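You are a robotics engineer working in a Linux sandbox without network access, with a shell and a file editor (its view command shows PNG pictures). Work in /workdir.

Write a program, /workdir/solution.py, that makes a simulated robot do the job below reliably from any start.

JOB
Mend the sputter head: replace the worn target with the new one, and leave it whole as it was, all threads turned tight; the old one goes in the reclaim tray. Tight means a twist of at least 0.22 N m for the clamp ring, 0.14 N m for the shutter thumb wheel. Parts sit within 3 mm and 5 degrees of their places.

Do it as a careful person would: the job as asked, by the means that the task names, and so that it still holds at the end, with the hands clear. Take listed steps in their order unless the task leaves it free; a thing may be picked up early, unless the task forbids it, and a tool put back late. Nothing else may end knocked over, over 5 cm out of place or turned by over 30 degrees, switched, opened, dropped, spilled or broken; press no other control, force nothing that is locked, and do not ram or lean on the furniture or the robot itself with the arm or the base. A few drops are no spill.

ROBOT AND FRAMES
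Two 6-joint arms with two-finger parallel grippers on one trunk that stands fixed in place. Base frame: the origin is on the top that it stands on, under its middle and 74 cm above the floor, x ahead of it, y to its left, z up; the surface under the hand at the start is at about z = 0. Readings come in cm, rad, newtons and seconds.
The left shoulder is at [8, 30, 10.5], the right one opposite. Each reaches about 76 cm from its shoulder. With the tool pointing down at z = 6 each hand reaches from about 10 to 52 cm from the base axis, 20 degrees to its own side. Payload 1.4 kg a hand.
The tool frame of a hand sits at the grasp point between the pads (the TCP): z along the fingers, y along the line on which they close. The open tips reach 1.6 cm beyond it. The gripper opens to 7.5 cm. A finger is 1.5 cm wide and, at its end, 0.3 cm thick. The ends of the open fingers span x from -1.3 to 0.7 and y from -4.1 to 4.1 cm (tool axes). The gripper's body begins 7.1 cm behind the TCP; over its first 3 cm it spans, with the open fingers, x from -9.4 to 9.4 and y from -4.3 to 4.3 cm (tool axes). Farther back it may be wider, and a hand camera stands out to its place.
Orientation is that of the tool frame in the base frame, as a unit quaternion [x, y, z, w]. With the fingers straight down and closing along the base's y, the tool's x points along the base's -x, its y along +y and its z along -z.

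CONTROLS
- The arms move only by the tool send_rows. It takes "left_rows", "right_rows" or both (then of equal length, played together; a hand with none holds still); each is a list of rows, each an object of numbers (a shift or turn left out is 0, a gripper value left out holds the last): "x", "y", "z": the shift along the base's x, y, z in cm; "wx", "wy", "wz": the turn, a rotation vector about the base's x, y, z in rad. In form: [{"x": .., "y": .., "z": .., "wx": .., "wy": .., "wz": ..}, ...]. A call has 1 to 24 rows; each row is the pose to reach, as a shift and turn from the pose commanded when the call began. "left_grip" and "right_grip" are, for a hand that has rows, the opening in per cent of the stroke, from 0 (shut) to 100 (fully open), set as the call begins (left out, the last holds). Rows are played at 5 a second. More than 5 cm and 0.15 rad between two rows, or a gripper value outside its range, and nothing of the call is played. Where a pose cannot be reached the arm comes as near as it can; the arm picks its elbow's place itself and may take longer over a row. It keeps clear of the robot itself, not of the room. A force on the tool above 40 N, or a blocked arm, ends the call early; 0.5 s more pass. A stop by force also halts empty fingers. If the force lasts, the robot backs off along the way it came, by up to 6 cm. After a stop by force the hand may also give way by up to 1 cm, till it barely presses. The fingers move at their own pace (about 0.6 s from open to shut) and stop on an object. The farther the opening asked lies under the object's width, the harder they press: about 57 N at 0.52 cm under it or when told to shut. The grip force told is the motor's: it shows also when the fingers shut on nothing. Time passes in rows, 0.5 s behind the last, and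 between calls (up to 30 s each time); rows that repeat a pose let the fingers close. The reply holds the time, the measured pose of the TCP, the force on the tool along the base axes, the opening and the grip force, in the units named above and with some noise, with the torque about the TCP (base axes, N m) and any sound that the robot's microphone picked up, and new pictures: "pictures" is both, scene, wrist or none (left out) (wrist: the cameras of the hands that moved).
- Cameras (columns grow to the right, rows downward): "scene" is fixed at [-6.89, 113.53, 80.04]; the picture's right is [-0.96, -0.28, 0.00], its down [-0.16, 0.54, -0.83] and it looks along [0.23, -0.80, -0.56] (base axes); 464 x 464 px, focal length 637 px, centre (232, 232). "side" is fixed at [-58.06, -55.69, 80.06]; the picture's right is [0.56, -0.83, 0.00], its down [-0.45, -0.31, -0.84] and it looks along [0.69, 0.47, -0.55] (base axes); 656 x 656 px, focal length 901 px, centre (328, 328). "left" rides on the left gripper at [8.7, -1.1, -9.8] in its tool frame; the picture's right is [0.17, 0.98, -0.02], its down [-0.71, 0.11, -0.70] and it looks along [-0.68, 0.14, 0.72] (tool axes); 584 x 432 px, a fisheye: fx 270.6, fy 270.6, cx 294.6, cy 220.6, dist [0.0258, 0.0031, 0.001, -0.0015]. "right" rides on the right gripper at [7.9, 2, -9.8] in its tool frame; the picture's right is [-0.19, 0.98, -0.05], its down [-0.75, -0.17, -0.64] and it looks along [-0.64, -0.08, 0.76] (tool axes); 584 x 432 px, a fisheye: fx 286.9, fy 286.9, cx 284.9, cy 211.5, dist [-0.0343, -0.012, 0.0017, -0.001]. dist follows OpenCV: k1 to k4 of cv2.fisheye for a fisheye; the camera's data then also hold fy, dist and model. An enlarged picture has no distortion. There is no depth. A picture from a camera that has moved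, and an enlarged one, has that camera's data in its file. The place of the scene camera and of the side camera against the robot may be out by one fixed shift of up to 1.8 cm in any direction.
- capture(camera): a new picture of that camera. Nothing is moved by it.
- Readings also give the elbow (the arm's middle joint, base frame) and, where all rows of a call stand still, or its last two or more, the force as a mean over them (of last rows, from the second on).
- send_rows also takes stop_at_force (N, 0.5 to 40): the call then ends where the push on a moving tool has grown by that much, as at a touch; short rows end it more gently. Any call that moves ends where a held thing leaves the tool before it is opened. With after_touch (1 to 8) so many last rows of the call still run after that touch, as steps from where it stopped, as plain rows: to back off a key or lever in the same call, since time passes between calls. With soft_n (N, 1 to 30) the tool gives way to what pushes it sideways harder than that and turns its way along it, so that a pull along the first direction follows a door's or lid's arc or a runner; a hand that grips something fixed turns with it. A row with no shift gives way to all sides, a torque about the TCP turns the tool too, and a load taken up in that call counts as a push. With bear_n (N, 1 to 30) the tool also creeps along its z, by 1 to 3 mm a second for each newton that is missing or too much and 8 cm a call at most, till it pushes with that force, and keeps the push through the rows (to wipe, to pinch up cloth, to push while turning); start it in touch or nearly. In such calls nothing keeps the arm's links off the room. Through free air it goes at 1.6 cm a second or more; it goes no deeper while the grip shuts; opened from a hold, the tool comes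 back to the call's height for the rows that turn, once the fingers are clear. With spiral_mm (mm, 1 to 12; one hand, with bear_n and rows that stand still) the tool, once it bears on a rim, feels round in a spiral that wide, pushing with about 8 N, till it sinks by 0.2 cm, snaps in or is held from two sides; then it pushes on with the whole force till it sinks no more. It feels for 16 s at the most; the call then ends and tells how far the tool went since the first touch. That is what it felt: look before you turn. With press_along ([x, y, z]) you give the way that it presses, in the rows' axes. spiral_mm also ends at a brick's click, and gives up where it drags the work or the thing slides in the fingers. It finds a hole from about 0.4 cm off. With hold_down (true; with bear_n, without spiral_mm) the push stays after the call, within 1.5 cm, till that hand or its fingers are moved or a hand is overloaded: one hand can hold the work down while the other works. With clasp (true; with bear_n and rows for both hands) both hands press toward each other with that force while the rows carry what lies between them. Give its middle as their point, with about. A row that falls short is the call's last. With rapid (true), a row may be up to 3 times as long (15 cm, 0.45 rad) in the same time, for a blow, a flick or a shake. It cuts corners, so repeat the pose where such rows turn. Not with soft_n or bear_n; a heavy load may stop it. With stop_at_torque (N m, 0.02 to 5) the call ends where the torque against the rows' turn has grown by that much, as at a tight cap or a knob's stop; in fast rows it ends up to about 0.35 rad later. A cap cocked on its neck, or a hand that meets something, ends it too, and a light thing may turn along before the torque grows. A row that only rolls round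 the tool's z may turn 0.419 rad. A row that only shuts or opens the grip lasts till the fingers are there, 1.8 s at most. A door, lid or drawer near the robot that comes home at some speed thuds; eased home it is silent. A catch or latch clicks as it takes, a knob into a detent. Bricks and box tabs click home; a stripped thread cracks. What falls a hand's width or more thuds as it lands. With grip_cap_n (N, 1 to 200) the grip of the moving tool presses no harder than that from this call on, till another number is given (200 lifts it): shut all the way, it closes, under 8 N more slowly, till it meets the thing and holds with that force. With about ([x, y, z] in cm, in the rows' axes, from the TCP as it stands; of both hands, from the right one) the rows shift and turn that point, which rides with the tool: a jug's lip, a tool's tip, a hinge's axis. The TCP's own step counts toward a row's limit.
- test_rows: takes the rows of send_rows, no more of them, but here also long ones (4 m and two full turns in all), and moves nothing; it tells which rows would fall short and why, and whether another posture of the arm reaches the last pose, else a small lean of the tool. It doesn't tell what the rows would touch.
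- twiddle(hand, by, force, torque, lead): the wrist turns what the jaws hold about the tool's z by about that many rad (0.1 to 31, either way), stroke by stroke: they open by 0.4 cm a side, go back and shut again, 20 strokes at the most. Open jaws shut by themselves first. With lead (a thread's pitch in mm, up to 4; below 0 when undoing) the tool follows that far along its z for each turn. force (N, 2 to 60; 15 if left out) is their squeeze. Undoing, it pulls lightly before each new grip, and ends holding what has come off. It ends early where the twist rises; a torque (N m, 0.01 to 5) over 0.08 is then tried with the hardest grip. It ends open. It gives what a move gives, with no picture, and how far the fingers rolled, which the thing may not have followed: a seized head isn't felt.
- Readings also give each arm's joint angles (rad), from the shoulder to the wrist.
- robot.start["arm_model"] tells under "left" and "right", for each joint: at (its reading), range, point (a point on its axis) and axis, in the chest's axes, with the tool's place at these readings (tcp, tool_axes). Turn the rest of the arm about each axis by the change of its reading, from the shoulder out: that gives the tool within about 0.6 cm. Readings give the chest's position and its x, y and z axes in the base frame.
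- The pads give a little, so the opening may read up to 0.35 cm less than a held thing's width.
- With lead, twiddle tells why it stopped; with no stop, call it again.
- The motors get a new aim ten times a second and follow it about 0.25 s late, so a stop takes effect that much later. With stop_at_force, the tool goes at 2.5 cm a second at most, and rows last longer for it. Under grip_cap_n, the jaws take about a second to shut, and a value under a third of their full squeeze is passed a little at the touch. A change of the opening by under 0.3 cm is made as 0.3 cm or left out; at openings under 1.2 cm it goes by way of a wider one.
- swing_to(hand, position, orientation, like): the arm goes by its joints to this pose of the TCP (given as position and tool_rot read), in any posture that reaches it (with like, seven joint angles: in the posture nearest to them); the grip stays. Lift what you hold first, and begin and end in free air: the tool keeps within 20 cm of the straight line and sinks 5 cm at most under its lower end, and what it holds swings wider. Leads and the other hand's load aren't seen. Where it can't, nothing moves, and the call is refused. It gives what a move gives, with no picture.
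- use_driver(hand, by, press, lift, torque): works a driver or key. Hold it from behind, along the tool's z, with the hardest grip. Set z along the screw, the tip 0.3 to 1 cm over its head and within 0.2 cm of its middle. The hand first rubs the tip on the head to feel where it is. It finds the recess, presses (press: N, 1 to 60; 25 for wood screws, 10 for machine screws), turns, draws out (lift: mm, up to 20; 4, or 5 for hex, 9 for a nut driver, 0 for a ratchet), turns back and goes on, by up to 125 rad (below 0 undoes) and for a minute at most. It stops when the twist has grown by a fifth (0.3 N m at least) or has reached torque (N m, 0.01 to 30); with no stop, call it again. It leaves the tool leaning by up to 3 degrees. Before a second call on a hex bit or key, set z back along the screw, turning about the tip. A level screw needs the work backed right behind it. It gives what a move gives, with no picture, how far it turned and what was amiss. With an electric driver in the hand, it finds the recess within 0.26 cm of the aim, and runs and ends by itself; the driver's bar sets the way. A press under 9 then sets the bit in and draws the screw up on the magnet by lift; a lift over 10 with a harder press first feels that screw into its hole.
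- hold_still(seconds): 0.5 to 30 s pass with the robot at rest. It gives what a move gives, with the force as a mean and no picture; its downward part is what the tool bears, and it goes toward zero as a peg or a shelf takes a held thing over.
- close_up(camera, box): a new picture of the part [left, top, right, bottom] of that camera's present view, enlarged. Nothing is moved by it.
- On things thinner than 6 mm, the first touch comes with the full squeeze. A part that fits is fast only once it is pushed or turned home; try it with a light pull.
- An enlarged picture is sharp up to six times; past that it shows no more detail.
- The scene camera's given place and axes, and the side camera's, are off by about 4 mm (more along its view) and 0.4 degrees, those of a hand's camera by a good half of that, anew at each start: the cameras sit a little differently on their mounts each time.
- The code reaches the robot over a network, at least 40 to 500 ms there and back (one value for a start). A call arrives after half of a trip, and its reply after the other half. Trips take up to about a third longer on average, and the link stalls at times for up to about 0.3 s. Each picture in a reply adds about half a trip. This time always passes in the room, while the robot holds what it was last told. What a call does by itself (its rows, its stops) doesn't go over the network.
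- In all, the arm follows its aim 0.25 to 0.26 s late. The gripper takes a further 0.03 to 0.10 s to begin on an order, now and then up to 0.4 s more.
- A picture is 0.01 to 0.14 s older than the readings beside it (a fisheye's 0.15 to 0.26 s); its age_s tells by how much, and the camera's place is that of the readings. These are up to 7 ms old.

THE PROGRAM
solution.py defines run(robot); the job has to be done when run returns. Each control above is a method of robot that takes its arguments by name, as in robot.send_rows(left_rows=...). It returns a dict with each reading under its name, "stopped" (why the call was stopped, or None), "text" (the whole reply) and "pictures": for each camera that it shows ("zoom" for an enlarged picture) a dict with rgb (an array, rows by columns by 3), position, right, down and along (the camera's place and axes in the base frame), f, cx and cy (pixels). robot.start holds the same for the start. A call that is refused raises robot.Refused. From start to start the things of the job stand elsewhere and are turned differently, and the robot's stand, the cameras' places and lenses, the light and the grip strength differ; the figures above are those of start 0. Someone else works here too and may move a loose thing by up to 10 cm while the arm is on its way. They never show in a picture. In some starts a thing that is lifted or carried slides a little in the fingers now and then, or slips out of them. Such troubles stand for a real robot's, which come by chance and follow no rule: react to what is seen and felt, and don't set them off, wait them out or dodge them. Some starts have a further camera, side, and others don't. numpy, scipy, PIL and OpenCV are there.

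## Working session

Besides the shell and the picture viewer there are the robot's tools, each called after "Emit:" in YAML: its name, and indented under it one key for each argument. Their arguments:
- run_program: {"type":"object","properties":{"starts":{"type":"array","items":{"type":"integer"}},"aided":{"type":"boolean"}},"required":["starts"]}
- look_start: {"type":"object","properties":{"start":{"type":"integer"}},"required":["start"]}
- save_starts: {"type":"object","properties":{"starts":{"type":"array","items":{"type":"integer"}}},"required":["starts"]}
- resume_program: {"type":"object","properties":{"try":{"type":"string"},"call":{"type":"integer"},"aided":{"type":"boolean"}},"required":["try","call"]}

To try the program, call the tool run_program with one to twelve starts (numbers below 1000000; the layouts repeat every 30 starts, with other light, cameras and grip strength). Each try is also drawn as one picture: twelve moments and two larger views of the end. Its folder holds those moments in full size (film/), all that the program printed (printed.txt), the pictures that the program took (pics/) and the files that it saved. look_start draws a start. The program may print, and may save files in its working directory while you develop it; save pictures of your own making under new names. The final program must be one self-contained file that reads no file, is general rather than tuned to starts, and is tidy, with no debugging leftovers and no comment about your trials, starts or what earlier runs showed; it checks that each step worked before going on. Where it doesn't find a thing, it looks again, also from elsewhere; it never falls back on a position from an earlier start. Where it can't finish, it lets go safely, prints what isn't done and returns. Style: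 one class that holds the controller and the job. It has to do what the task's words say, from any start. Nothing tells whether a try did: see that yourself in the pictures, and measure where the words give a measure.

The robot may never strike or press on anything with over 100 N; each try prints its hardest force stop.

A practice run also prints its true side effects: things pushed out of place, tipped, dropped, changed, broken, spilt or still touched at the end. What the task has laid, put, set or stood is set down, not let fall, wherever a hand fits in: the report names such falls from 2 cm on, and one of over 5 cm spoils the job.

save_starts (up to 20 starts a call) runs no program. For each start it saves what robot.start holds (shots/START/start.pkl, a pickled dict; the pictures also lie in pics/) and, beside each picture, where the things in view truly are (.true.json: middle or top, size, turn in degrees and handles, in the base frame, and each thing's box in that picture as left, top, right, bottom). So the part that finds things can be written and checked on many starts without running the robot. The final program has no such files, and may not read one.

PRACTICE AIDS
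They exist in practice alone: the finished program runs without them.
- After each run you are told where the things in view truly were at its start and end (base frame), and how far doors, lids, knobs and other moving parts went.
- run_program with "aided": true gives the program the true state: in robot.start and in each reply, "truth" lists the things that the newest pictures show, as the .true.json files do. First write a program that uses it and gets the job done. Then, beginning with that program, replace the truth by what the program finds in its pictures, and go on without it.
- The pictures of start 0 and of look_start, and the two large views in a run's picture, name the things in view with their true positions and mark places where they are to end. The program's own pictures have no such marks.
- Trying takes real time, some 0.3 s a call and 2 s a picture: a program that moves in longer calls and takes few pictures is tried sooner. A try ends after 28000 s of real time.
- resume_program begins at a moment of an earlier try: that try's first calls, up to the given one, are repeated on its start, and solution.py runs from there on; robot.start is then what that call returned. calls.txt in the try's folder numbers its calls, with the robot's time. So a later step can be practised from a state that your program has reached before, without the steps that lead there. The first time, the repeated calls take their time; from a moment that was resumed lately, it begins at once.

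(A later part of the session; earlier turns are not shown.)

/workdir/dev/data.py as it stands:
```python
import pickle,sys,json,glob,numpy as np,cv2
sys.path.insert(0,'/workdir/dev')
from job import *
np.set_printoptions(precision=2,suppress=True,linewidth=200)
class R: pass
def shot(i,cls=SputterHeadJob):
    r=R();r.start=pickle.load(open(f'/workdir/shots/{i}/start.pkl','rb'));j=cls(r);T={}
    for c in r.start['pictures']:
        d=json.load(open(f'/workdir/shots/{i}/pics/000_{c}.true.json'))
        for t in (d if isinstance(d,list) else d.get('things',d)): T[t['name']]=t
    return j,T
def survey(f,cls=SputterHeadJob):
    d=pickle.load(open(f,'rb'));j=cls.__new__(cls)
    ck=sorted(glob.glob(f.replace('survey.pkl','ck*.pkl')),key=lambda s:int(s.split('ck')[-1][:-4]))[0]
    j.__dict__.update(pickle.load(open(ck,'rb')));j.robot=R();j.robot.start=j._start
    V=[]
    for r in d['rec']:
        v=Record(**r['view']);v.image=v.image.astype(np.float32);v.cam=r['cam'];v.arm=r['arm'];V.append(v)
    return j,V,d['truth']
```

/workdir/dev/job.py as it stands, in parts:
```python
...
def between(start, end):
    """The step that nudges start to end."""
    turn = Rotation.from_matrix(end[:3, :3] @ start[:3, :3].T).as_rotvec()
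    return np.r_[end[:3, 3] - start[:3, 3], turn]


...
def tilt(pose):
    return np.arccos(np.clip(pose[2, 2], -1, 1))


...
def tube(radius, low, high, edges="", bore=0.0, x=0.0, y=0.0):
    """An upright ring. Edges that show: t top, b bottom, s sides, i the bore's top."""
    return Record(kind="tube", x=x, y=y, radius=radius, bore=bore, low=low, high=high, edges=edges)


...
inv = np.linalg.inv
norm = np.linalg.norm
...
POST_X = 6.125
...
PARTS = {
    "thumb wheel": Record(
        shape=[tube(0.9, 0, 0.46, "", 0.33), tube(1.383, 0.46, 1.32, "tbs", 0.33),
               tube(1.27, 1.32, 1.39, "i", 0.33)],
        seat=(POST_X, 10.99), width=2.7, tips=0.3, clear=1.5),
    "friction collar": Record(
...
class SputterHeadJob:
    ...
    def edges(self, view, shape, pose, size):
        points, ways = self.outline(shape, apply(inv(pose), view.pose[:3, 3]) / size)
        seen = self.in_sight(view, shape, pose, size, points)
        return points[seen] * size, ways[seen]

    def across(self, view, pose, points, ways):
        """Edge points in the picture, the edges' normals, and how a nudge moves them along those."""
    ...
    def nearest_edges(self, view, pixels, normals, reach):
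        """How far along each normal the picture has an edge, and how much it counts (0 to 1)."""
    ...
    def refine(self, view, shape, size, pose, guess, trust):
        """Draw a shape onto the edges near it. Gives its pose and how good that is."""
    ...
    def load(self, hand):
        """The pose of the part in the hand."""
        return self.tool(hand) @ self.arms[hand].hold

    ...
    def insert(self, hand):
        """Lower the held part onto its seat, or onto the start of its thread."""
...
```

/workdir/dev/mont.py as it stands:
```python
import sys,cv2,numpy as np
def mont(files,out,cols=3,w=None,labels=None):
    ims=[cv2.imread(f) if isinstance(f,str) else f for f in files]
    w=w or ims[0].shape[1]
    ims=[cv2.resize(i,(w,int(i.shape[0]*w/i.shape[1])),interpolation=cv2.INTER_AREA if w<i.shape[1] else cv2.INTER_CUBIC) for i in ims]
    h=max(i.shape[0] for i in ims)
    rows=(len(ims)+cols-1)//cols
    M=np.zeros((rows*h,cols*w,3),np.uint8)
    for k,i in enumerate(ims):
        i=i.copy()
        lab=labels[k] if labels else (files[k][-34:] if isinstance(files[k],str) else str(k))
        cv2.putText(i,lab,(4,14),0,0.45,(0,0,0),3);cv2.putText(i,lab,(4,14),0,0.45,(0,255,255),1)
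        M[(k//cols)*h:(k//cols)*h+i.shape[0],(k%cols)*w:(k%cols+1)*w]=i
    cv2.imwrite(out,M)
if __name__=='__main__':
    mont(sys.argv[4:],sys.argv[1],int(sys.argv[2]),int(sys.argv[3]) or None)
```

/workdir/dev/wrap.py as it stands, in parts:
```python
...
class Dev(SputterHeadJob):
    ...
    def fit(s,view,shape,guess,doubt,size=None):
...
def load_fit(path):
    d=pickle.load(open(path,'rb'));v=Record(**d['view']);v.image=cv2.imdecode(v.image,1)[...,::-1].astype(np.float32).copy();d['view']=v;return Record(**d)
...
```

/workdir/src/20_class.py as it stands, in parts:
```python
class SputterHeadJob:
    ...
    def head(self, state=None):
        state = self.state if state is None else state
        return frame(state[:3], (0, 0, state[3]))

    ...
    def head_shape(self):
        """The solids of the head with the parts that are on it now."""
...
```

Emit:
run_program:
  starts: [14,21,26,29,37,43]
  aided: true

```text
start 14: the program ran to its end; ended at 475 s after 289 calls; force stops 0; side effects: none; picture: runs/021_start14/film.png
truly, at the start (base frame, cm): head flange middle [36.6, -25.9, 5.2], turned -78.0 degrees; new target middle [12.9, -9.4, 0.5], turned 124.0 degrees; aperture ring middle [36.6, -25.9, 6.2], turned -78.0 degrees; shutter middle [37.1, -28.1, 8.1], turned -78.0 degrees; friction collar middle [37.8, -31.7, 9.4], turned -78.0 degrees; cathode shield middle [36.6, -25.9, 3.3], turned -78.0 degrees; shutter thumb wheel middle [37.8, -31.8, 10.6], turned -78.0 degrees; spu scrap top [58.9, -32.9, -0.5], turned -1.0 degrees; code reader book-in key middle [58.1, 31.0, 2.0], slid to -0.0 (shut 0.0, open 0.3); reclaim tray middle [58.9, -32.9, 0.3], turned -1.0 degrees; code reader book-out key middle [62.3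, 37.7, 2.0], slid to -0.0 (shut 0.0, open 0.3); code reader cord middle [34.8, 58.0, 6.1]; leaflet middle [38.4, 1.1, 11.9], turned -26.0 degrees; spares board middle [11.5, -4.7, -0.5], turned -5.0 degrees; tag cassette middle [77.0, 43.9, 0.8], turned 58.0 degrees; orange duster middle [79.5, -22.2, 1.2], its own corners [[77.3, -22.2, -0.8], [87.1, -27.1, -0.6], [71.7, -24.2, 0.3], [71.4, -15.4, -0.8]], 18% lying open
truly, at the end (base frame, cm): head flange middle [36.6, -25.9, 5.2], turned -78.0 degrees; new target middle [12.9, -9.4, 0.5], turned 124.0 degrees; aperture ring middle [22.2, -29.8, 4.9], turned -173.0 degrees; shutter middle [21.1, -17.9, -0.1], turned 28.0 degrees; friction collar middle [26.0, -37.5, -0.5], turned -98.0 degrees; clamp ring middle [40.3, -39.7, 0.1], turned 32.0 degrees; cathode shield middle [22.2, -29.8, 1.9], turned -173.0 degrees; shutter thumb wheel middle [32.2, -39.7, -0.2], turned -43.0 degrees; worn target middle [58.9, -32.9, 0.1], turned -89.0 degrees; spu scrap top [58.9, -32.9, -0.5], turned -1.0 degrees; reclaim tray middle [58.9, -32.9, 0.3], turned -1.0 degrees; code reader cord middle [34.8, 58.0, 6.1]; leaflet middle [38.4, 1.1, 11.9], turned -26.0 degrees; orange duster middle [79.5, -22.2, 1.2], its own corners [[77.3, -22.2, -0.8], [87.1, -27.1, -0.6], [71.7, -24.2, 0.3], [71.4, -15.4, -0.8]], 18% lying open; code reader book-in key middle [58.1, 31.0, 2.0], slid to -0.0 (shut 0.0, open 0.3); code reader book-out key middle [62.3, 37.7, 2.0], slid to -0.0 (shut 0.0, open 0.3)
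truly, parts that move: code reader book-in key slides from 0 (shut) to 3 (open) mm: -0 at the start, -0 to -0 on the way, -0 at the end; code reader book-out key slides from 0 (shut) to 3 (open) mm: -0 at the start, -0 to -0 on the way, -0 at the end
Setback: the reclaim tray isn't where it was.
at 219
Setback: the reclaim tray isn't where it was.
at 233
Setback: the reclaim tray isn't where it was.
at 247
Setback: the reclaim tray isn't where it was.
at 261
Setback: the reclaim tray isn't where it was.
at 275
Setback: the reclaim tray isn't where it was.
FAILED no luck with the worn target 289

start 21: the program ran to its end; ended at 262 s after 41 calls; force stops 0; side effects: none; picture: runs/021_start21/film.png
truly, at the start (base frame, cm): head flange middle [22.9, 12.0, 6.2], turned -37.0 degrees; new target middle [11.4, 41.6, 0.7], turned -160.0 degrees; aperture ring middle [22.9, 12.0, 7.3], turned -37.0 degrees; shutter middle [24.9, 10.6, 9.4], turned -37.0 degrees; friction collar middle [28.1, 8.2, 10.8], turned -37.0 degrees; cathode shield middle [22.9, 12.0, 4.1], turned -37.0 degrees; shutter thumb wheel middle [28.1, 8.1, 12.0], turned -37.0 degrees; spu scrap top [31.4, -5.3, 0.0], turned -109.0 degrees; leaflet middle [43.5, 23.9, 12.4], turned -80.0 degrees; orange duster middle [49.7, -20.2, 1.7], its own corners [[48.2, -18.6, -0.3], [51.2, -29.1, -0.1], [43.0, -15.8, 0.8], [49.3, -9.7, -0.3]], 18% lying open; spares board middle [17.9, 43.7, 0.0], turned -94.0 degrees; reclaim tray middle [31.4, -5.3, 0.8], turned -109.0 degrees; jar lid middle [70.7, 12.1, 8.7], turned 1.0 degrees
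truly, at the end (base frame, cm): head flange middle [22.9, 12.0, 6.2], turned -37.0 degrees; new target middle [11.4, 41.6, 0.7], turned -160.0 degrees; aperture ring middle [22.9, 12.0, 7.3], turned -37.0 degrees; shutter middle [24.9, 10.6, 9.4], turned -37.0 degrees; friction collar middle [28.1, 8.2, 10.8], turned -37.0 degrees; cathode shield middle [22.9, 12.0, 4.1], turned -37.0 degrees; shutter thumb wheel middle [28.1, 8.1, 12.0], turned -37.0 degrees; spu scrap top [31.4, -5.3, 0.0], turned -109.0 degrees; leaflet middle [43.5, 23.9, 12.4], turned -80.0 degrees; reclaim tray middle [31.4, -5.3, 0.8], turned -109.0 degrees; spares board middle [17.9, 43.7, 0.0], turned -94.0 degrees; orange duster middle [49.7, -20.2, 1.7], its own corners [[48.2, -18.6, -0.3], [51.2, -29.1, -0.1], [43.0, -15.8, 0.8], [49.3, -9.7, -0.3]], 18% lying open
FAILED the head can't be found 41

start 26: the program ran to its end; ended at 529 s after 286 calls; force stops 0; side effects: none; picture: runs/021_start26/film.png
truly, at the start (base frame, cm): head flange middle [16.1, 2.2, 5.6], turned -85.0 degrees; new target middle [15.3, 29.0, 0.2], turned 10.0 degrees; aperture ring middle [16.1, 2.2, 6.5], turned -85.0 degrees; shutter middle [16.3, 0.0, 8.4], turned -85.0 degrees; friction collar middle [16.6, -3.6, 9.6], turned -85.0 degrees; cathode shield middle [16.1, 2.2, 3.7], turned -85.0 degrees; shutter thumb wheel middle [16.6, -3.6, 10.7], turned -85.0 degrees; spu scrap top [28.8, -12.0, 0.0], turned -59.0 degrees; orange duster middle [51.2, -25.8, 1.7], its own corners [[49.6, -24.2, -0.3], [53.0, -34.6, -0.1], [44.3, -21.6, 0.8], [50.3, -15.3, -0.3]], 18% lying open; leaflet middle [43.2, 19.7, 12.9], turned -78.0 degrees; spares board middle [19.5, 40.3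, 0.0], turned -77.0 degrees; reclaim tray middle [28.8, -12.0, 0.8], turned -59.0 degrees
truly, at the end (base frame, cm): head flange middle [15.8, 2.5, 5.6], turned -85.0 degrees; new target middle [15.3, 29.0, 0.2], turned 10.0 degrees; aperture ring middle [7.5, -9.7, 5.2], turned -106.0 degrees; shutter middle [24.6, 23.6, 0.4], turned -79.0 degrees; friction collar middle [19.3, 16.1, 0.0], turned -27.0 degrees; clamp ring middle [29.2, 6.5, 0.6], turned -17.0 degrees; cathode shield middle [7.5, -9.7, 2.3], turned -106.0 degrees; shutter thumb wheel middle [25.3, 14.2, 0.3], turned -154.0 degrees; worn target middle [28.9, -11.5, 0.6], turned -69.0 degrees; spu scrap top [28.8, -12.0, 0.0], turned -59.0 degrees; reclaim tray middle [28.8, -12.0, 0.8], turned -59.0 degrees; leaflet middle [43.2, 19.7, 12.9], turned -78.0 degrees; orange duster middle [51.2, -25.8, 1.7], its own corners [[49.6, -24.2, -0.3], [53.0, -34.6, -0.1], [44.3, -21.6, 0.8], [50.3, -15.3, -0.3]], 18% lying open
Setback: the reclaim tray isn't where it was.
at 216
Setback: the reclaim tray isn't where it was.
at 230
Setback: the reclaim tray isn't where it was.
at 244
Setback: the reclaim tray isn't where it was.
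at 258
Setback: the reclaim tray isn't where it was.
at 272
Setback: the reclaim tray isn't where it was.
FAILED no luck with the worn target 286

start 29: the program ran to its end; ended at 286 s after 43 calls; force stops 0; side effects: none; picture: runs/021_start29/film.png
truly, at the start (base frame, cm): head flange middle [23.9, 12.6, 5.9], turned -120.0 degrees; new target middle [36.8, 45.4, 0.4], turned 32.0 degrees; aperture ring middle [23.9, 12.6, 7.0], turned -120.0 degrees; shutter middle [22.7, 10.5, 9.0], turned -120.0 degrees; friction collar middle [20.7, 7.0, 10.5], turned -120.0 degrees; cathode shield middle [23.9, 12.6, 3.8], turned -120.0 degrees; shutter thumb wheel middle [20.7, 6.9, 11.7], turned -120.0 degrees; spu scrap top [16.4, -15.2, -0.4], turned -130.0 degrees; orange duster middle [39.2, -26.8, 1.3], its own corners [[38.3, -24.8, -0.7], [37.6, -35.7, -0.5], [34.4, -20.4, 0.4], [42.3, -16.7, -0.7]], 18% lying open; spares board middle [29.4, 45.9, -0.4], turned 128.0 degrees; leaflet middle [47.8, 8.2, 11.5], turned -84.0 degrees; reclaim tray middle [16.4, -15.2, 0.4], turned -130.0 degrees; jar lid middle [71.0, -10.7, 7.6], turned -19.0 degrees
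truly, at the end (base frame, cm): head flange middle [23.9, 12.6, 5.9], turned -120.0 degrees; new target middle [36.8, 45.4, 0.4], turned 32.0 degrees; aperture ring middle [23.9, 12.6, 7.0], turned -120.0 degrees; shutter middle [22.7, 10.5, 9.0], turned -120.0 degrees; friction collar middle [20.7, 7.0, 10.5], turned -120.0 degrees; cathode shield middle [23.9, 12.6, 3.8], turned -120.0 degrees; shutter thumb wheel middle [20.7, 6.9, 11.7], turned -120.0 degrees; spu scrap top [16.4, -15.2, -0.4], turned -130.0 degrees; orange duster middle [39.2, -26.8, 1.3], its own corners [[38.3, -24.8, -0.7], [37.6, -35.7, -0.5], [34.4, -20.4, 0.4], [42.3, -16.7, -0.7]], 18% lying open; spares board middle [29.4, 45.9, -0.4], turned 128.0 degrees; reclaim tray middle [16.4, -15.2, 0.4], turned -130.0 degrees; leaflet middle [47.8, 8.2, 11.5], turned -84.0 degrees
FAILED the head can't be found 43

start 37: the program ran to its end; ended at 533 s after 290 calls; force stops 0; side effects: none; picture: runs/021_start37/film.png
truly, at the start (base frame, cm): head flange middle [15.1, -13.8, 5.5], turned -150.0 degrees; new target middle [19.1, 18.7, 0.7], turned 39.0 degrees; aperture ring middle [15.1, -13.8, 6.5], turned -150.0 degrees; shutter middle [13.2, -15.0, 8.4], turned -150.0 degrees; friction collar middle [10.0, -16.8, 9.7], turned -150.0 degrees; cathode shield middle [15.1, -13.8, 3.5], turned -150.0 degrees; shutter thumb wheel middle [9.9, -16.9, 10.8], turned -150.0 degrees; spu scrap top [23.7, -39.7, -0.3], turned -87.0 degrees; reclaim tray middle [23.7, -39.7, 0.5], turned -87.0 degrees; orange duster middle [43.0, -45.3, 1.4], its own corners [[41.8, -43.5, -0.6], [43.2, -54.4, -0.4], [37.1, -39.9, 0.5], [44.2, -34.9, -0.6]], 18% lying open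; spares board middle [19.3, 20.0, -0.3], turned -72.0 degrees; leaflet middle [43.3, -6.0, 12.1], turned -78.0 degrees; jar lid middle [68.5, -25.9, 7.7], turned -20.0 degrees; sample jar middle [68.5, -25.9, 3.7], turned -20.0 degrees
truly, at the end (base frame, cm): head flange middle [15.1, -13.8, 5.5], turned -150.0 degrees; new target middle [19.1, 18.7, 0.7], turned 39.0 degrees; aperture ring middle [25.4, -1.7, 5.1], turned -141.0 degrees; shutter middle [15.4, 3.2, 0.1], turned -120.0 degrees; friction collar middle [29.9, -15.4, -0.3], turned -164.0 degrees; clamp ring middle [23.8, -27.5, 0.3], turned 24.0 degrees; cathode shield middle [25.4, -1.7, 2.1], turned -141.0 degrees; shutter thumb wheel middle [28.0, -21.4, 0.0], turned -151.0 degrees; worn target middle [23.9, -40.0, 0.3], turned 79.0 degrees; spu scrap top [23.7, -39.7, -0.3], turned -87.0 degrees; reclaim tray middle [23.7, -39.7, 0.5], turned -87.0 degrees; orange duster middle [43.0, -45.3, 1.4], its own corners [[41.8, -43.5, -0.6], [43.2, -54.4, -0.4], [37.1, -39.9, 0.5], [44.2, -34.9, -0.6]], 18% lying open; spares board middle [19.3, 20.0, -0.3], turned -72.0 degrees; leaflet middle [43.3, -6.0, 12.1], turned -78.0 degrees
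Setback: stopped in row 10 (right hand): the held thing left the tool; the commanded pose is now the measured one.
at 199
Setback: the reclaim tray isn't where it was.
at 230
Setback: the reclaim tray isn't where it was.
at 245
Setback: the reclaim tray isn't where it was.
at 260
Setback: the reclaim tray isn't where it was.
at 275
Setback: the reclaim tray isn't where it was.
FAILED no luck with the worn target 290

start 43: the program ran to its end; ended at 553 s after 340 calls; force stops 0; side effects: none; picture: runs/021_start43/film.png
truly, at the start (base frame, cm): head flange middle [14.8, 0.5, 5.9], turned -166.0 degrees; new target middle [21.6, 32.5, 1.3], turned 92.0 degrees; aperture ring middle [14.8, 0.5, 6.9], turned -166.0 degrees; shutter middle [12.7, 0.0, 8.8], turned -166.0 degrees; friction collar middle [9.2, -0.9, 10.1], turned -166.0 degrees; cathode shield middle [14.8, 0.5, 4.0], turned -166.0 degrees; shutter thumb wheel middle [9.1, -0.9, 11.2], turned -166.0 degrees; spu scrap top [21.5, -18.2, 0.3], turned -94.0 degrees; orange duster middle [44.0, -29.2, 2.1], its own corners [[42.8, -27.3, 0.1], [43.7, -38.2, 0.2], [38.3, -23.5, 1.1], [45.6, -18.7, 0.0]], 18% lying open; spares board middle [24.6, 34.8, 0.3], turned -120.0 degrees; reclaim tray middle [21.5, -18.2, 1.1], turned -94.0 degrees; leaflet middle [46.7, 4.3, 12.8], turned -103.0 degrees; code reader book-in key middle [78.6, 16.5, 2.9], slid to -0.0 (shut 0.0, open 0.3); jar lid middle [72.6, -2.3, 8.3], turned -2.0 degrees; sample jar middle [72.6, -2.3, 4.3], turned -2.0 degrees
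truly, at the end (base frame, cm): head flange middle [14.7, 1.0, 5.9], turned -165.0 degrees; new target middle [21.6, 32.5, 1.3], turned 92.0 degrees; aperture ring middle [23.5, 21.0, 5.6], turned 18.0 degrees; shutter middle [31.4, 19.8, 0.7], turned -126.0 degrees; friction collar middle [29.1, 11.0, 0.4], turned -108.0 degrees; clamp ring middle [28.5, 2.8, 0.9], turned -42.0 degrees; cathode shield middle [23.5, 21.0, 2.7], turned 19.0 degrees; shutter thumb wheel middle [23.2, 13.1, 0.6], turned 86.0 degrees; worn target middle [21.2, -17.1, 0.9], turned -161.0 degrees; spu scrap top [21.5, -18.2, 0.3], turned -94.0 degrees; reclaim tray middle [21.5, -18.2, 1.1], turned -94.0 degrees; orange duster middle [44.0, -29.2, 2.1], its own corners [[42.8, -27.3, 0.1], [43.7, -38.2, 0.2], [38.3, -23.5, 1.1], [45.6, -18.7, 0.0]], 18% lying open; leaflet middle [46.7, 4.3, 12.8], turned -103.0 degrees
truly, parts that move: code reader book-in key slides from 0 (shut) to 3 (open) mm: -0 at the start, -0 to -0 on the way, -0 at the end
Setback: the reclaim tray isn't where it was.
at 270
Setback: the reclaim tray isn't where it was.
at 284
Setback: the reclaim tray isn't where it was.
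at 298
Setback: the reclaim tray isn't where it was.
at 312
Setback: the reclaim tray isn't where it was.
at 326
Setback: the reclaim tray isn't where it was.
FAILED no luck with the worn target 340
```

```bash
cd /workdir && head -8 runs/021_start21/log.txt | cut -c1-150; head -8 runs/021_start29/log.txt| cut -c1-150; for s in 14 26 37 43; do grep -h -m3 -E 'scan|state' runs/021_start$s/log.txt | cut -c1-200; done; grep -B6 -A10 -m1 RECOVER runs/021_start37/log.txt | cut -c1-200; python3 dev/mont.py v/a.jpg 3 500 $(ls runs/021_start21/fits/*.jpg | head -3) $(ls runs/021_start29/fits/*.jpg | head -3)
```

```text
#18 t=31.4   scan 0.357 750 [30.76 15.2   1.61] 2.006
#18 t=31.4   fit head 0.357 d [-0. -0.  0.] [0. 0. 0.]
#20 t=51.1   scan 0.331 718 [25.17  2.93  1.28] 0.533
#20 t=51.1   fit head 0.33 d [0. 0. 0.] [0. 0. 0.]
#22 t=72.8   scan 0.284 604 [24.85 17.83  2.16] 6.835
#22 t=72.8   fit head 0.282 d [-0. -0.  0.] [-0. -0. -0.]
#22 t=72.8 find_head left -> False
#25 t=95.6   scan 0.288 752 [30.13 32.82  0.4 ] 1.896
#18 t=37.6   scan 0.287 516 [34.22 19.77 -0.68] 1.193
#18 t=37.6   fit head 0.287 d [ 0. -0.  0.] [-0.  0.  0.]
#20 t=58.8   scan 0.306 715 [19.74 12.33 -0.06] 5.233
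#20 t=58.8   fit head 0.305 d [0. 0. 0.] [-0. -0. -0.]
#22 t=81.6   scan 0.318 618 [19.28  1.61  1.45] 5.793
#22 t=81.6   fit head 0.322 d [ 0.  0. -0.] [-0.  0.  0.]
#22 t=81.6 find_head left -> False
#24 t=102.9   scan 0.265 787 [33.11 -7.17  0.06] 2.776
#18 t=29.6   scan 0.657 753 [ 37.15 -24.64  -1.25] 2.21
#35 t=58.5   scan 0.773 94 [12.49 -8.92 -0.03] 1.059
#36 t=58.5 state [ 36.38 -25.96  -0.47  -1.38   0.97] ([36.6, -25.9, 5.2], -78.0, 0, [-0.9, 11.4]) tray [ 58.4  -32.4   -0.07] new [12.45 -9.09  0.26] 0.0
#18 t=35.2   scan 0.754 622 [15.42  3.2  -2.03] 3.326
#36 t=75.5   scan 0.803 80 [16.02 29.73 -1.3 ] 5.247
#37 t=75.5 state [16.84  2.11 -0.41 -1.5   0.95] ([16.1, 2.2, 5.6], -85.0, 0, [-0.4, 11.5]) tray [ 29.2  -12.8   -0.01] new [16.   29.7  -1.09] 0.0
#18 t=33.6   scan 0.756 696 [15.47 -9.68 -0.39] 5.508
#45 t=86.4   scan 0.777 93 [18.93 18.96 -0.58] 1.562
#46 t=86.4 state [ 14.01 -13.74  -0.51  -2.64   0.98] ([15.1, -13.8, 5.5], -150.0, 0, [-0.7, 11.6]) tray [ 23.2  -38.8   -0.11] new [18.84 19.04 -0.27] 0.0
#18 t=31.5   scan 0.422 678 [13.17  0.75 -2.49] 8.268
#45 t=96.1   scan 0.824 84 [19.91 33.82  0.82] 9.635
#46 t=96.1 state [14.53  0.71  0.82 -2.86  0.94] ([14.8, 0.5, 5.9], -166.0, 0, [0.0, 11.9]) tray [ 22.   -18.8    1.29] new [19.88 33.89  1.  ] 12.791
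#189 t=344.9 plan_grip right worn target -> 1.0 None
#191 t=349.8   fit head 0.661 d [-0.01  0.1  -0.01] [ 0.2 -0.1 -0.1]
#192 t=351.8   settle 1 [ 0.02 -0.    0.18] [ 0.3 -0.1 -0.1]
#195 t=354.8   settle 3 [ 0.03  0.07 -0.11] [0.1 0.1 0. ]
#198 t=358.8   fit target 0.642 d [-0.08  0.05  0.03] [ 0.  0. -0.]
#198 t=358.8 pick worn target -> right ([14.9, -14.0, 6.3], -149.0, 1, [5.7, 7.0])
#199 t=362.3 RECOVER worn target stopped in row 10 (right hand): the held thing left the tool; the commanded pose is now the measured one
#199 t=362.3 CHECKPOINT recover worn target
#204 t=370.3   fit head 0.708 d [ 0.13 -0.05  0.1 ] [0.  0.2 0. ]
#206 t=373.4   scan 0.785 171 [ 23.19 -24.08  -0.6 ] 1.13
#206 t=373.4   fit target 0.783 d [ 0. -0. -0.] [ 0.  0. -0.]
#206 t=373.4   fit target 0.259 d [-0.03 -0.09 -1.  ] [ 1.  -0.5 -0. ]
#207 t=373.4   fit target 0.694 d [-0.17 -0.06  0.43] [-1.2 -0.8  0. ]
#207 t=373.4 find_part right worn target -> True ([24.7, -23.4, -0.1], -170.0, 0, [-0.7, 0.6])
#207 t=373.4 plan_grip left worn target -> -0.18 ([24.7, -23.4, -0.1], -170.0, 0, [-0.7, 0.6])
#207 t=373.4 plan_grip right worn target -> 1.0 ([24.7, -23.4, -0.1], -170.0, 0, [-0.7, 0.6])
#207 t=373.4 use right -> right
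```

View /workdir/v/a.jpg

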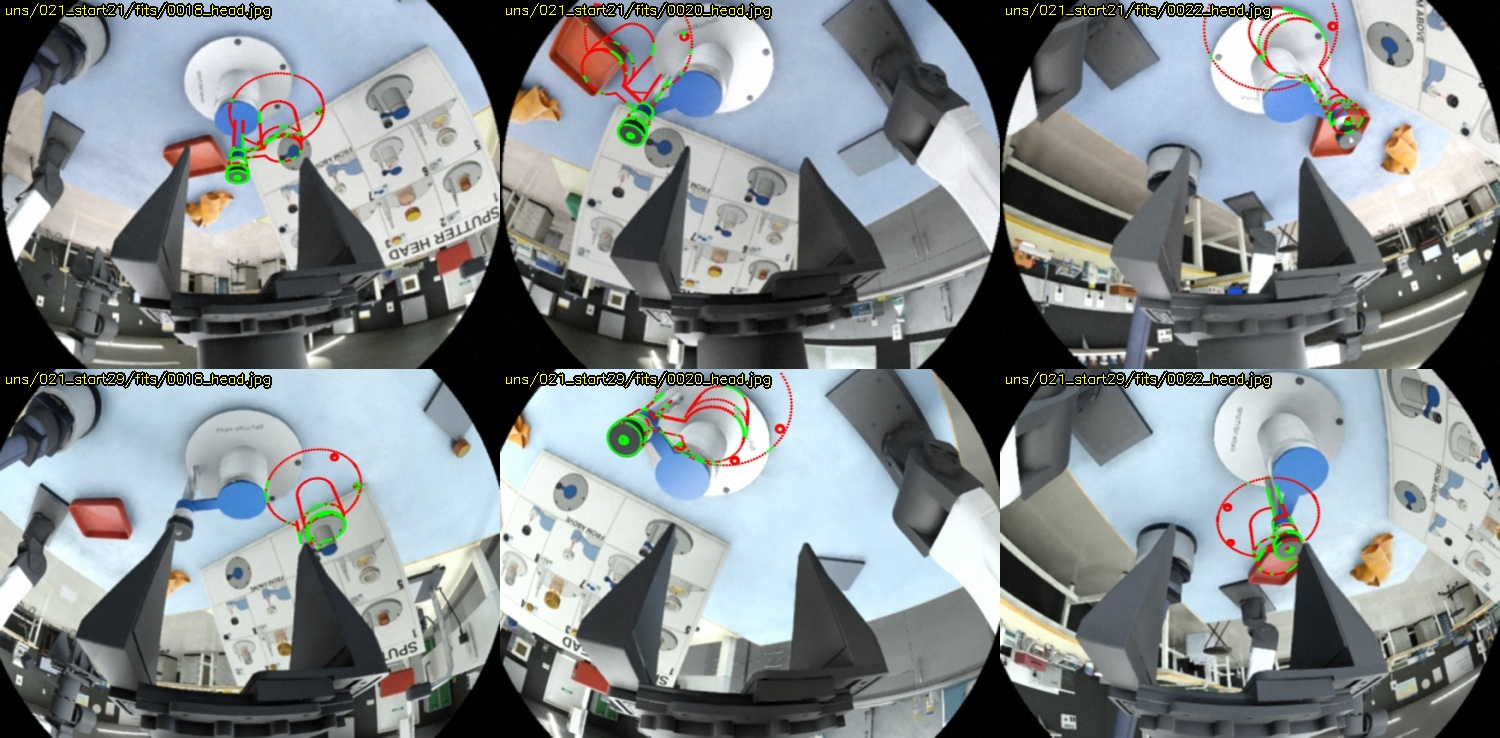

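```bash
cd /workdir && head -30 runs/021_start43/log.txt | cut -c1-130;  sed -n 2,22p runs/021_start37/log.txt | cut -c1-130; python3 dev/mont.py v/a.jpg 5 330 $(ls runs/021_start43/fits/*.jpg | head -10) runs/021_start{14,26,37,43}/map.png
```

```text
#18 t=31.5   scan 0.422 678 [13.17  0.75 -2.49] 8.268
#18 t=31.5   fit head 0.424 d [0. 0. 0.] [-0.  0.  0.]
#19 t=31.5   fit head 0.362 d [ 0.97  0.46 -1.63] [-2.9  0.2 -7.5]
#19 t=31.5   fit head 0.359 d [ 0.98  0.48 -1.63] [-2.9  0.1 -7.5]
#19 t=31.5 find_head right -> True
#22 t=58.9   fit head 0.355 d [ 0.63 -6.48  1.32] [-5.5 -1.2 -3.2]
#22 t=58.9   fit head 0.291 d [ 0.54 -5.93  1.24] [-2.1 -0.3  8.3]
#25 t=63.5   fit head 0.264 d [-0.52 -0.65 -0.13] [-0.1 -0.3  0.6]
#25 t=63.5   fit head 0.268 d [-0.52 -0.65 -0.14] [-0.  -0.3 -3.7]
#28 t=70.0   fit head 0.356 d [ 0.36 -0.38 -0.11] [-0.5  0.7  0.3]
#28 t=70.0   fit head 0.381 d [ 0.36 -0.39 -0.11] [ -0.6   0.6 -10.5]
#29 t=70.0 use left -> left
#35 t=77.4   fit head 0.289 d [-0.61 -0.01  0.1 ] [0.3 0.1 0.1]
#35 t=77.4   fit head 0.593 d [-0.61 -0.01  0.12] [  0.2   0.2 -33. ]
#38 t=81.9   fit head 0.557 d [-0.49 -0.66  0.03] [-0.3 -0.3 -0.4]
#41 t=88.0   fit head 0.627 d [-0.16  0.13  0.05] [0.2 0.  0.1]
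#42 t=88.0 use left -> left
#45 t=96.1   scan 0.824 84 [19.91 33.82  0.82] 9.635
#45 t=96.1   fit target 0.826 d [-0. -0. -0.] [ 0. -0.  0.]
#45 t=96.1   fit target 0.0 d [0. 0. 0.] [0. 0. 0.]
#46 t=96.1   fit target 0.595 d [-0.03  0.07  0.18] [ 3.9 -0.9  0.2]
#46 t=96.1 find_part left new target -> True ([21.6, 32.5, 1.3], 92.0, 0, [0.7, 1.9])
#46 t=96.1 state [14.53  0.71  0.82 -2.86  0.94] ([14.8, 0.5, 5.9], -166.0, 0, [0.0, 11.9]) tray [ 22.   -18.8    1.29] new [19.88
#46 t=96.1 CHECKPOINT step 0 take_off thumb wheel flange ([14.8, 0.5, 5.9], -166.0, 0, [0.0, 11.9])
#46 t=96.1 plan_strokes left thumb wheel -> namespace(lean=0.2, low=np.float64(0.9469968785695568), high=np.float64(2.326996878569
#46 t=96.1 plan_strokes right thumb wheel -> namespace(lean=0.2, low=np.float64(-2.512987819268623), high=np.float64(-1.1329878192
#46 t=96.1 use left -> left
#46 t=96.1 plan_strokes left thumb wheel -> namespace(lean=0.2, low=np.float64(0.9469968785695568), high=np.float64(2.326996878569
#46 t=96.1 plan_strokes left thumb wheel -> namespace(lean=0.2, low=np.float64(0.9469968785695568), high=np.float64(2.326996878569
#49 t=104.3   fit head 0.57 d [-0.27 -0.24  0.11] [-0.2  0.1 -0. ]
#18 t=33.6   fit head 0.756 d [0. 0. 0.] [ 0. -0. -0.]
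#19 t=33.6   fit head 0.718 d [-0.07 -0.06 -0.27] [ 4.9 -2.1  0.4]
#19 t=33.6 find_head right -> True
#21 t=42.4   fit head 0.666 d [-0.15  0.09  0.04] [ 0.1  0.  -0. ]
#24 t=46.8   fit head 0.616 d [ 0.02  0.02 -0.12] [ 0.4 -0.1 -0.3]
#27 t=53.5   fit head 0.592 d [-0.15  0.01 -0.03] [ 0.1 -0.   0.3]
#28 t=53.5 use right -> right
#36 t=68.1   fit head 0.624 d [ 1.37 -0.5   0.38] [-1.   1.4  1.5]
#39 t=72.8   fit head 0.562 d [ 0.24 -0.18  0.04] [-0.2 -0.4 -0.1]
#42 t=79.4   fit head 0.576 d [ 0.04 -0.04 -0.08] [-0.1  0.4  0.2]
#43 t=79.4 use left -> left
#45 t=86.4   scan 0.777 93 [18.93 18.96 -0.58] 1.562
#45 t=86.4   fit target 0.777 d [-0. -0. -0.] [ 0. -0. -0.]
#45 t=86.4   fit target 0.521 d [ 0.1   0.01 -0.4 ] [ 5.6  2.9 -0. ]
#46 t=86.4   fit target 0.537 d [-0.09  0.08  0.3 ] [ 1.8  0.6 -0. ]
#46 t=86.4 find_part left new target -> True ([19.1, 18.7, 0.7], 39.0, 0, [0.0, 1.3])
#46 t=86.4 state [ 14.01 -13.74  -0.51  -2.64   0.98] ([15.1, -13.8, 5.5], -150.0, 0, [-0.7, 11.6]) tray [ 23.2  -38.8   -0.11] ne
#46 t=86.4 CHECKPOINT step 0 take_off thumb wheel flange ([15.1, -13.8, 5.5], -150.0, 0, [-0.7, 11.6])
#46 t=86.4 plan_strokes left thumb wheel -> namespace(lean=0.45, low=np.float64(0.4893189911869116), high=np.float64(1.80931899118
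#46 t=86.4 plan_strokes right thumb wheel -> namespace(lean=0.2, low=np.float64(-3.5726350149748853), high=np.float64(0.0273649850
#47 t=91.3 use right -> right
```

View /workdir/v/a.jpg

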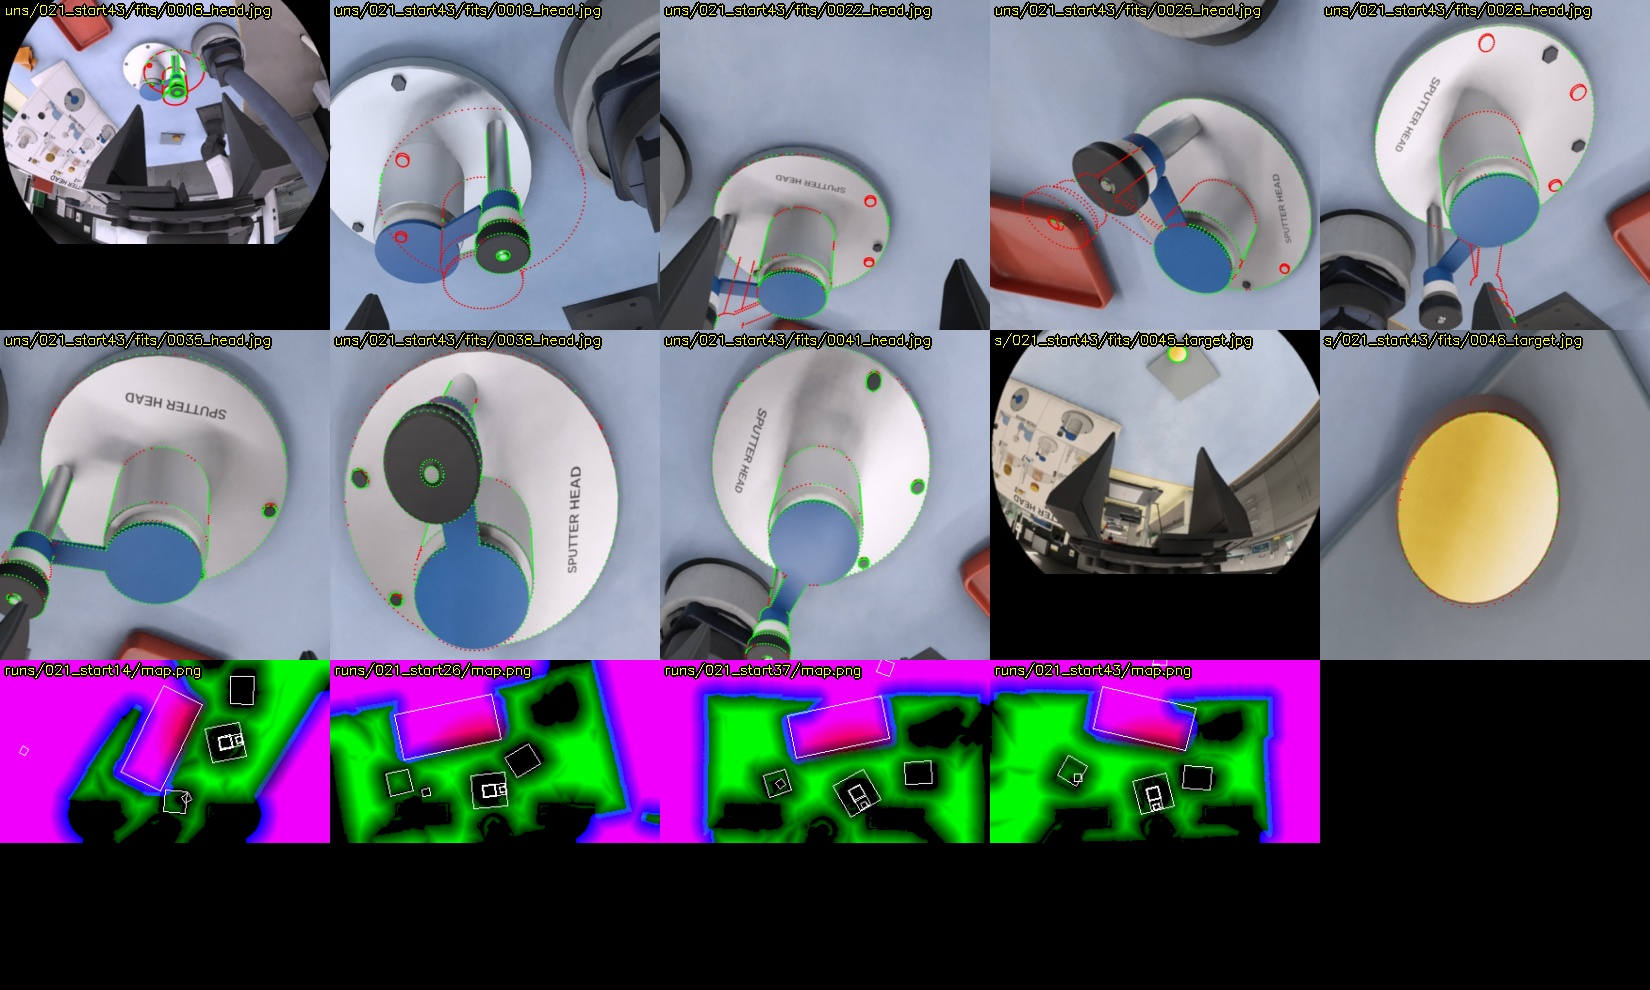

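```bash
cd /workdir && cat > /tmp/h.py <<'E'
import sys,time,collections,random;sys.path.insert(0,'/workdir/dev')
from data import *
from wrap import load_fit
j,_=shot(0);R=[]
for f in glob.glob('runs/019*/fits/*head.pkl')+glob.glob('runs/021*/fits/*head.pkl'):
    d=load_fit(f);j.mounted=d.mounted;P,W=j.edges(d.view,j.head_shape(),d.pose,d.size)
    uv,n,_=j.across(d.view,d.pose,P,W);_,w=j.nearest_edges(d.view,uv,n,1.2);m=norm(P[:,:2]/d.size-(POST_X,0),axis=1)<1.45;m&=P[:,2]>1.7
    R.append((min(w[m].mean() if m.sum()>=25 else 1,w[~m].mean()),w.mean(),w[m].mean() if m.any() else 1,m.sum(),w[~m].mean(),(~m).sum(),len(d.mounted),f[5:-9]))
R.sort();R=[r for r in R if r[1]>.33]
for r in R[:26]: print(np.array(r[:7]),r[7])
print(len(R),np.percentile([r[0] for r in R],[5,10,25,50]))
N=[]
for f in sorted(glob.glob('runs/01[789]*/fits/*target.pkl')+glob.glob('runs/021*/fits/*target.pkl')):
    d=load_fit(f)
    if d.score<.45 or d.view.dist is not None: continue
    s=[j.refine(d.view,PARTS[n].shape,d.size,d.pose,d.pose,np.eye(6)*1e4).score for n in('new target','worn target')]
    if s[0]>s[1]+.1: N.append(f)
print(len(N));pickle.dump(N,open('/tmp/N.pkl','wb'));open('/tmp/N.txt','w').write(' '.join(f[:-3]+'jpg' for f in N))
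E
python3 /tmp/h.py; python3 dev/mont.py v/a.jpg 6 280 $(cut -d' ' -f1-18 /tmp/N.txt)
```

```text
[  0.08   0.38   0.08  89.     0.44 523.     6.  ] 021_start43/fits/0028
[  0.1    0.37   0.74 268.     0.1  378.     6.  ] 021_start43/fits/0019
[  0.11   0.36   0.11  83.     0.41 489.     6.  ] 021_start43/fits/0022
[  0.17   0.34   0.6  275.     0.17 443.     6.  ] 021_start21/fits/0020
[  0.18   0.35   0.59 274.     0.18 389.     6.  ] 021_start21/fits/0039
[  0.22   0.43   0.74 274.     0.22 404.     6.  ] 021_start43/fits/0018
[  0.22   0.36   0.6  279.     0.22 471.     6.  ] 021_start21/fits/0018
[  0.23   0.37   0.65 247.     0.23 508.     6.  ] 021_start21/fits/0035
[  0.3    0.55   0.3  181.     0.73 259.     6.  ] 019_start3/fits/0068
[  0.3    0.55   0.3  177.     0.72 263.     6.  ] 019_start3/fits/0074
[  0.3    0.33   0.39 242.     0.3  552.     6.  ] 021_start29/fits/0026
[  0.32   0.57   0.32 178.     0.73 264.     6.  ] 019_start3/fits/0061
[  0.34   0.57   0.34 179.     0.73 264.     6.  ] 019_start3/fits/0054
[  0.36   0.38   0.36 264.     0.39 360.     6.  ] 019_start10/fits/0432
[  0.37   0.39   0.41 267.     0.37 357.     6.  ] 019_start10/fits/0443
[  0.37   0.4    0.59  81.     0.37 465.     6.  ] 021_start21/fits/0037
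[  0.37   0.44   0.53 264.     0.37 359.     6.  ] 019_start10/fits/0465
[  0.38   0.42   0.38 258.     0.44 371.     6.  ] 019_start10/fits/0420
[  0.39   0.43   0.5  267.     0.39 363.     6.  ] 019_start10/fits/0454
[  0.39   0.46   0.39  85.     0.47 479.     2.  ] 019_start3/fits/0163
[  0.4    0.46   0.54 267.     0.4  359.     6.  ] 019_start10/fits/0476
[  0.4    0.55   0.4  155.     0.61 455.     2.  ] 019_start3/fits/0283
[  0.4    0.45   0.52 267.     0.4  362.     6.  ] 019_start10/fits/0487
[  0.41   0.6    0.41 122.     0.64 564.     2.  ] 019_start3/fits/0135
[  0.42   0.44   0.6   36.     0.42 490.     2.  ] 019_start10/fits/0152
[  0.43   0.53   0.43 156.     0.57 399.     2.  ] 019_start10/fits/0259
445 [0.41 0.44 0.48 0.53]
25
```

View /workdir/v/a.jpg

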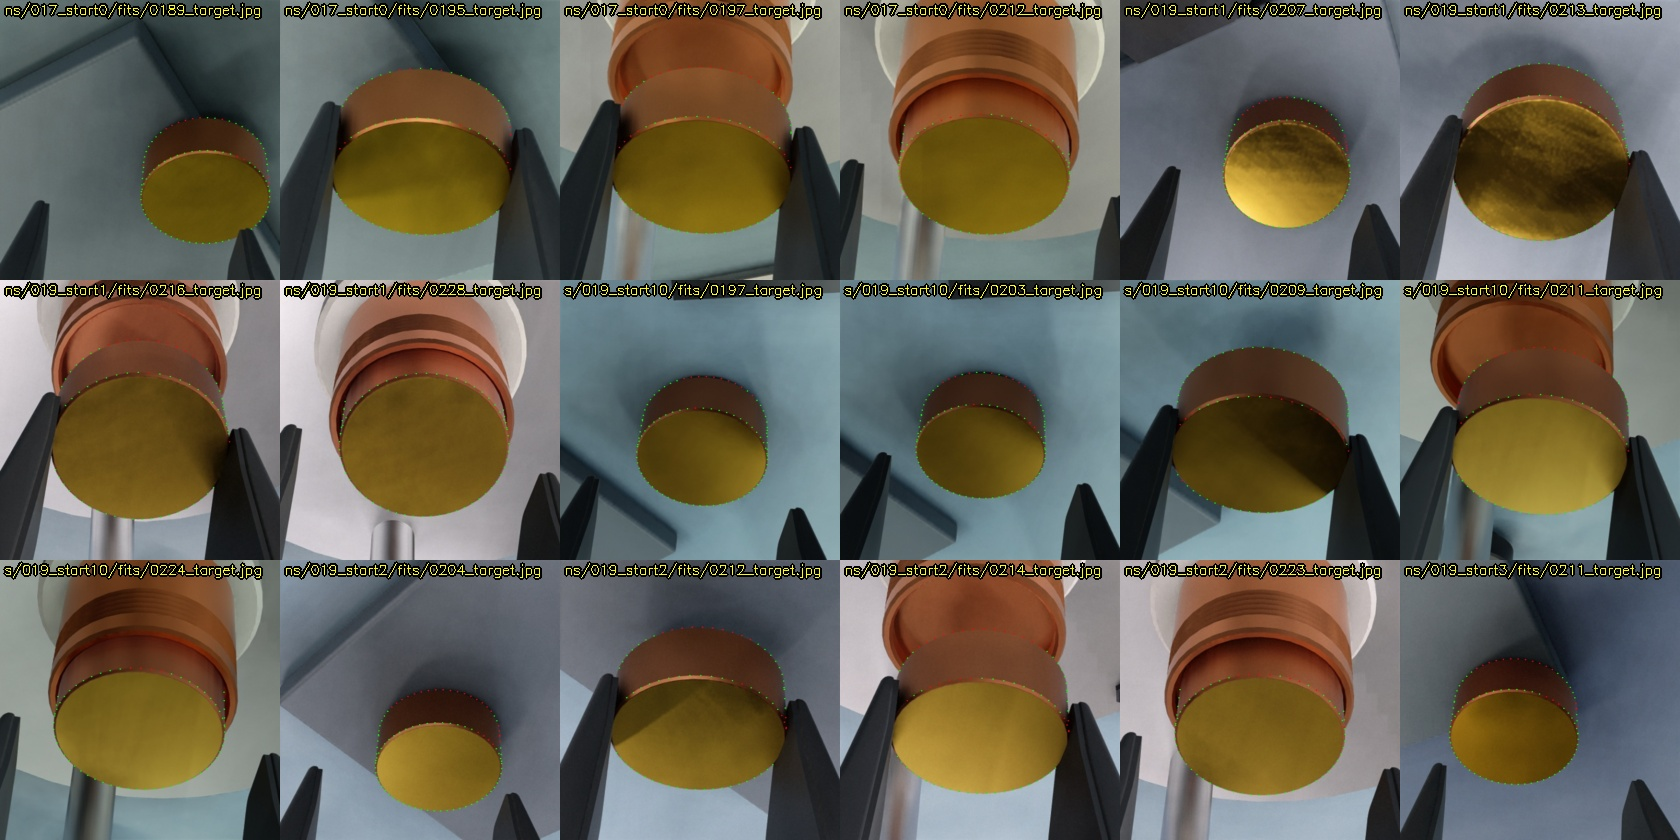

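```bash
cd /workdir && cat > /tmp/h.py <<'E'
import sys,time,collections,random;sys.path.insert(0,'/workdir/dev')
from data import *
from wrap import load_fit
j,_=shot(0);N=pickle.load(open('/tmp/N.pkl','rb'));D=[load_fit(f) for f in N]
def sh(p): return [tube(1.625,p[0],p[1],'tbs'),tube(p[2],p[1],1.28,'t')]
def tr(d): return inv(np.diag(np.square(d.doubt)) if np.ndim(d.doubt)==1 else d.doubt)
def ev(p): return np.mean([j.refine(d.view,sh(p),d.size,d.pose,d.guess,tr(d)).score for d in D])
p=np.array([.04,1.21,1.56]);b=ev(p)
for st in (.03,.015,.007):
    for _ in range(3):
        for i in range(3):
            for s in (-st,st):
                q=p.copy();q[i]+=s;e=ev(q)
                if e>b: p,b=q,e
    print(p.round(3).tolist(),b)
for f,d in zip(N,D):
    r=j.fit(d.view,sh(p),d.guess,d.doubt,d.size);print(f[5:-11],round(d.score,2),round(r.score,2),between(d.guess,d.pose)[:3],between(d.guess,r.pose)[:3],np.degrees([tilt(d.pose),tilt(r.pose)]).round(1))
E
python3 /tmp/h.py
```

```text
[0.1, 1.24, 1.59] 0.5972410244420119
[0.085, 1.24, 1.59] 0.6029421804748213
[0.085, 1.24, 1.59] 0.6029421804748213
017_start0/fits/0189 0.54 0.56 [-0.77  1.37  0.22] [-0.79  1.34  0.24] [0.9 0.9]
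017_start0/fits/0195 0.57 0.63 [ 0.09  0.06 -0.07] [ 0.03  0.   -0.02] [1.  1.3]
017_start0/fits/0197 0.47 0.57 [-0.02 -0.01 -0.01] [-0.07  0.02  0.02] [0.3 0.8]
017_start0/fits/0212 0.58 0.6 [0.01 0.03 0.  ] [ 0.01  0.03 -0.01] [0.5 0.7]
019_start1/fits/0207 0.56 0.61 [-0.3   0.63 -0.02] [-0.3   0.63 -0.03] [2.  1.9]
019_start1/fits/0213 0.63 0.65 [ 0.09  0.12 -0.03] [0.06 0.1  0.  ] [1.2 1.4]
019_start1/fits/0216 0.59 0.63 [-0.04  0.01  0.07] [-0.05  0.02  0.08] [0.3 0.1]
019_start1/fits/0228 0.75 0.67 [-0.01  0.05  0.02] [ 0.    0.04 -0.01] [0.7 0.6]
019_start10/fits/0197 0.59 0.62 [-0.07  0.06  0.23] [-0.09  0.06  0.24] [0.6 0.7]
019_start10/fits/0203 0.58 0.62 [ 0.01  0.03 -0.04] [ 0.    0.03 -0.04] [0.6 0.8]
019_start10/fits/0209 0.56 0.65 [-0.04 -0.02  0.06] [-0.02 -0.02  0.01] [2.1 1.1]
019_start10/fits/0211 0.5 0.59 [ 0.01 -0.02 -0.12] [-0.02  0.02 -0.09] [1.4 1. ]
019_start10/fits/0224 0.66 0.62 [-0.05  0.02 -0.06] [-0.04  0.01 -0.08] [0.3 0.4]
019_start2/fits/0204 0.54 0.6 [0.31 0.83 0.52] [0.31 0.83 0.51] [0.8 0.9]
019_start2/fits/0212 0.55 0.64 [ 0.06 -0.03 -0.08] [ 0.02 -0.05 -0.05] [1.1 1.4]
019_start2/fits/0214 0.48 0.56 [-0.01 -0.05  0.02] [-0.03 -0.02  0.03] [0.3 0.7]
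019_start2/fits/0223 0.66 0.63 [ 0.04 -0.01 -0.02] [ 0.04 -0.01 -0.03] [0.3 0.5]
019_start3/fits/0211 0.55 0.58 [ 0.7  -0.07 -0.08] [ 0.7  -0.09 -0.08] [1.4 1.4]
019_start3/fits/0218 0.58 0.64 [ 0.03  0.02 -0.  ] [ 0.01 -0.04  0.04] [1.9 2. ]
019_start3/fits/0221 0.52 0.61 [-0.   -0.07 -0.04] [-0.07 -0.    0.02] [0.1 0.8]
019_start3/fits/0234 0.65 0.63 [0.01 0.05 0.  ] [ 0.01  0.04 -0.01] [0.5 0.7]
021_start14/fits/0036 0.59 0.63 [-0.04 -0.17  0.29] [-0.06 -0.25  0.46] [2.8 0.8]
021_start26/fits/0037 0.8 0.67 [-0.02 -0.02  0.21] [-0.17 -0.11  0.68] [5.5 1.9]
021_start37/fits/0046 0.54 0.61 [-0.09  0.08  0.3 ] [-0.14  0.1   0.5 ] [3.4 1.3]
021_start43/fits/0046 0.59 0.55 [-0.03  0.07  0.18] [-0.03  0.08  0.17] [12.8 15.2]
```

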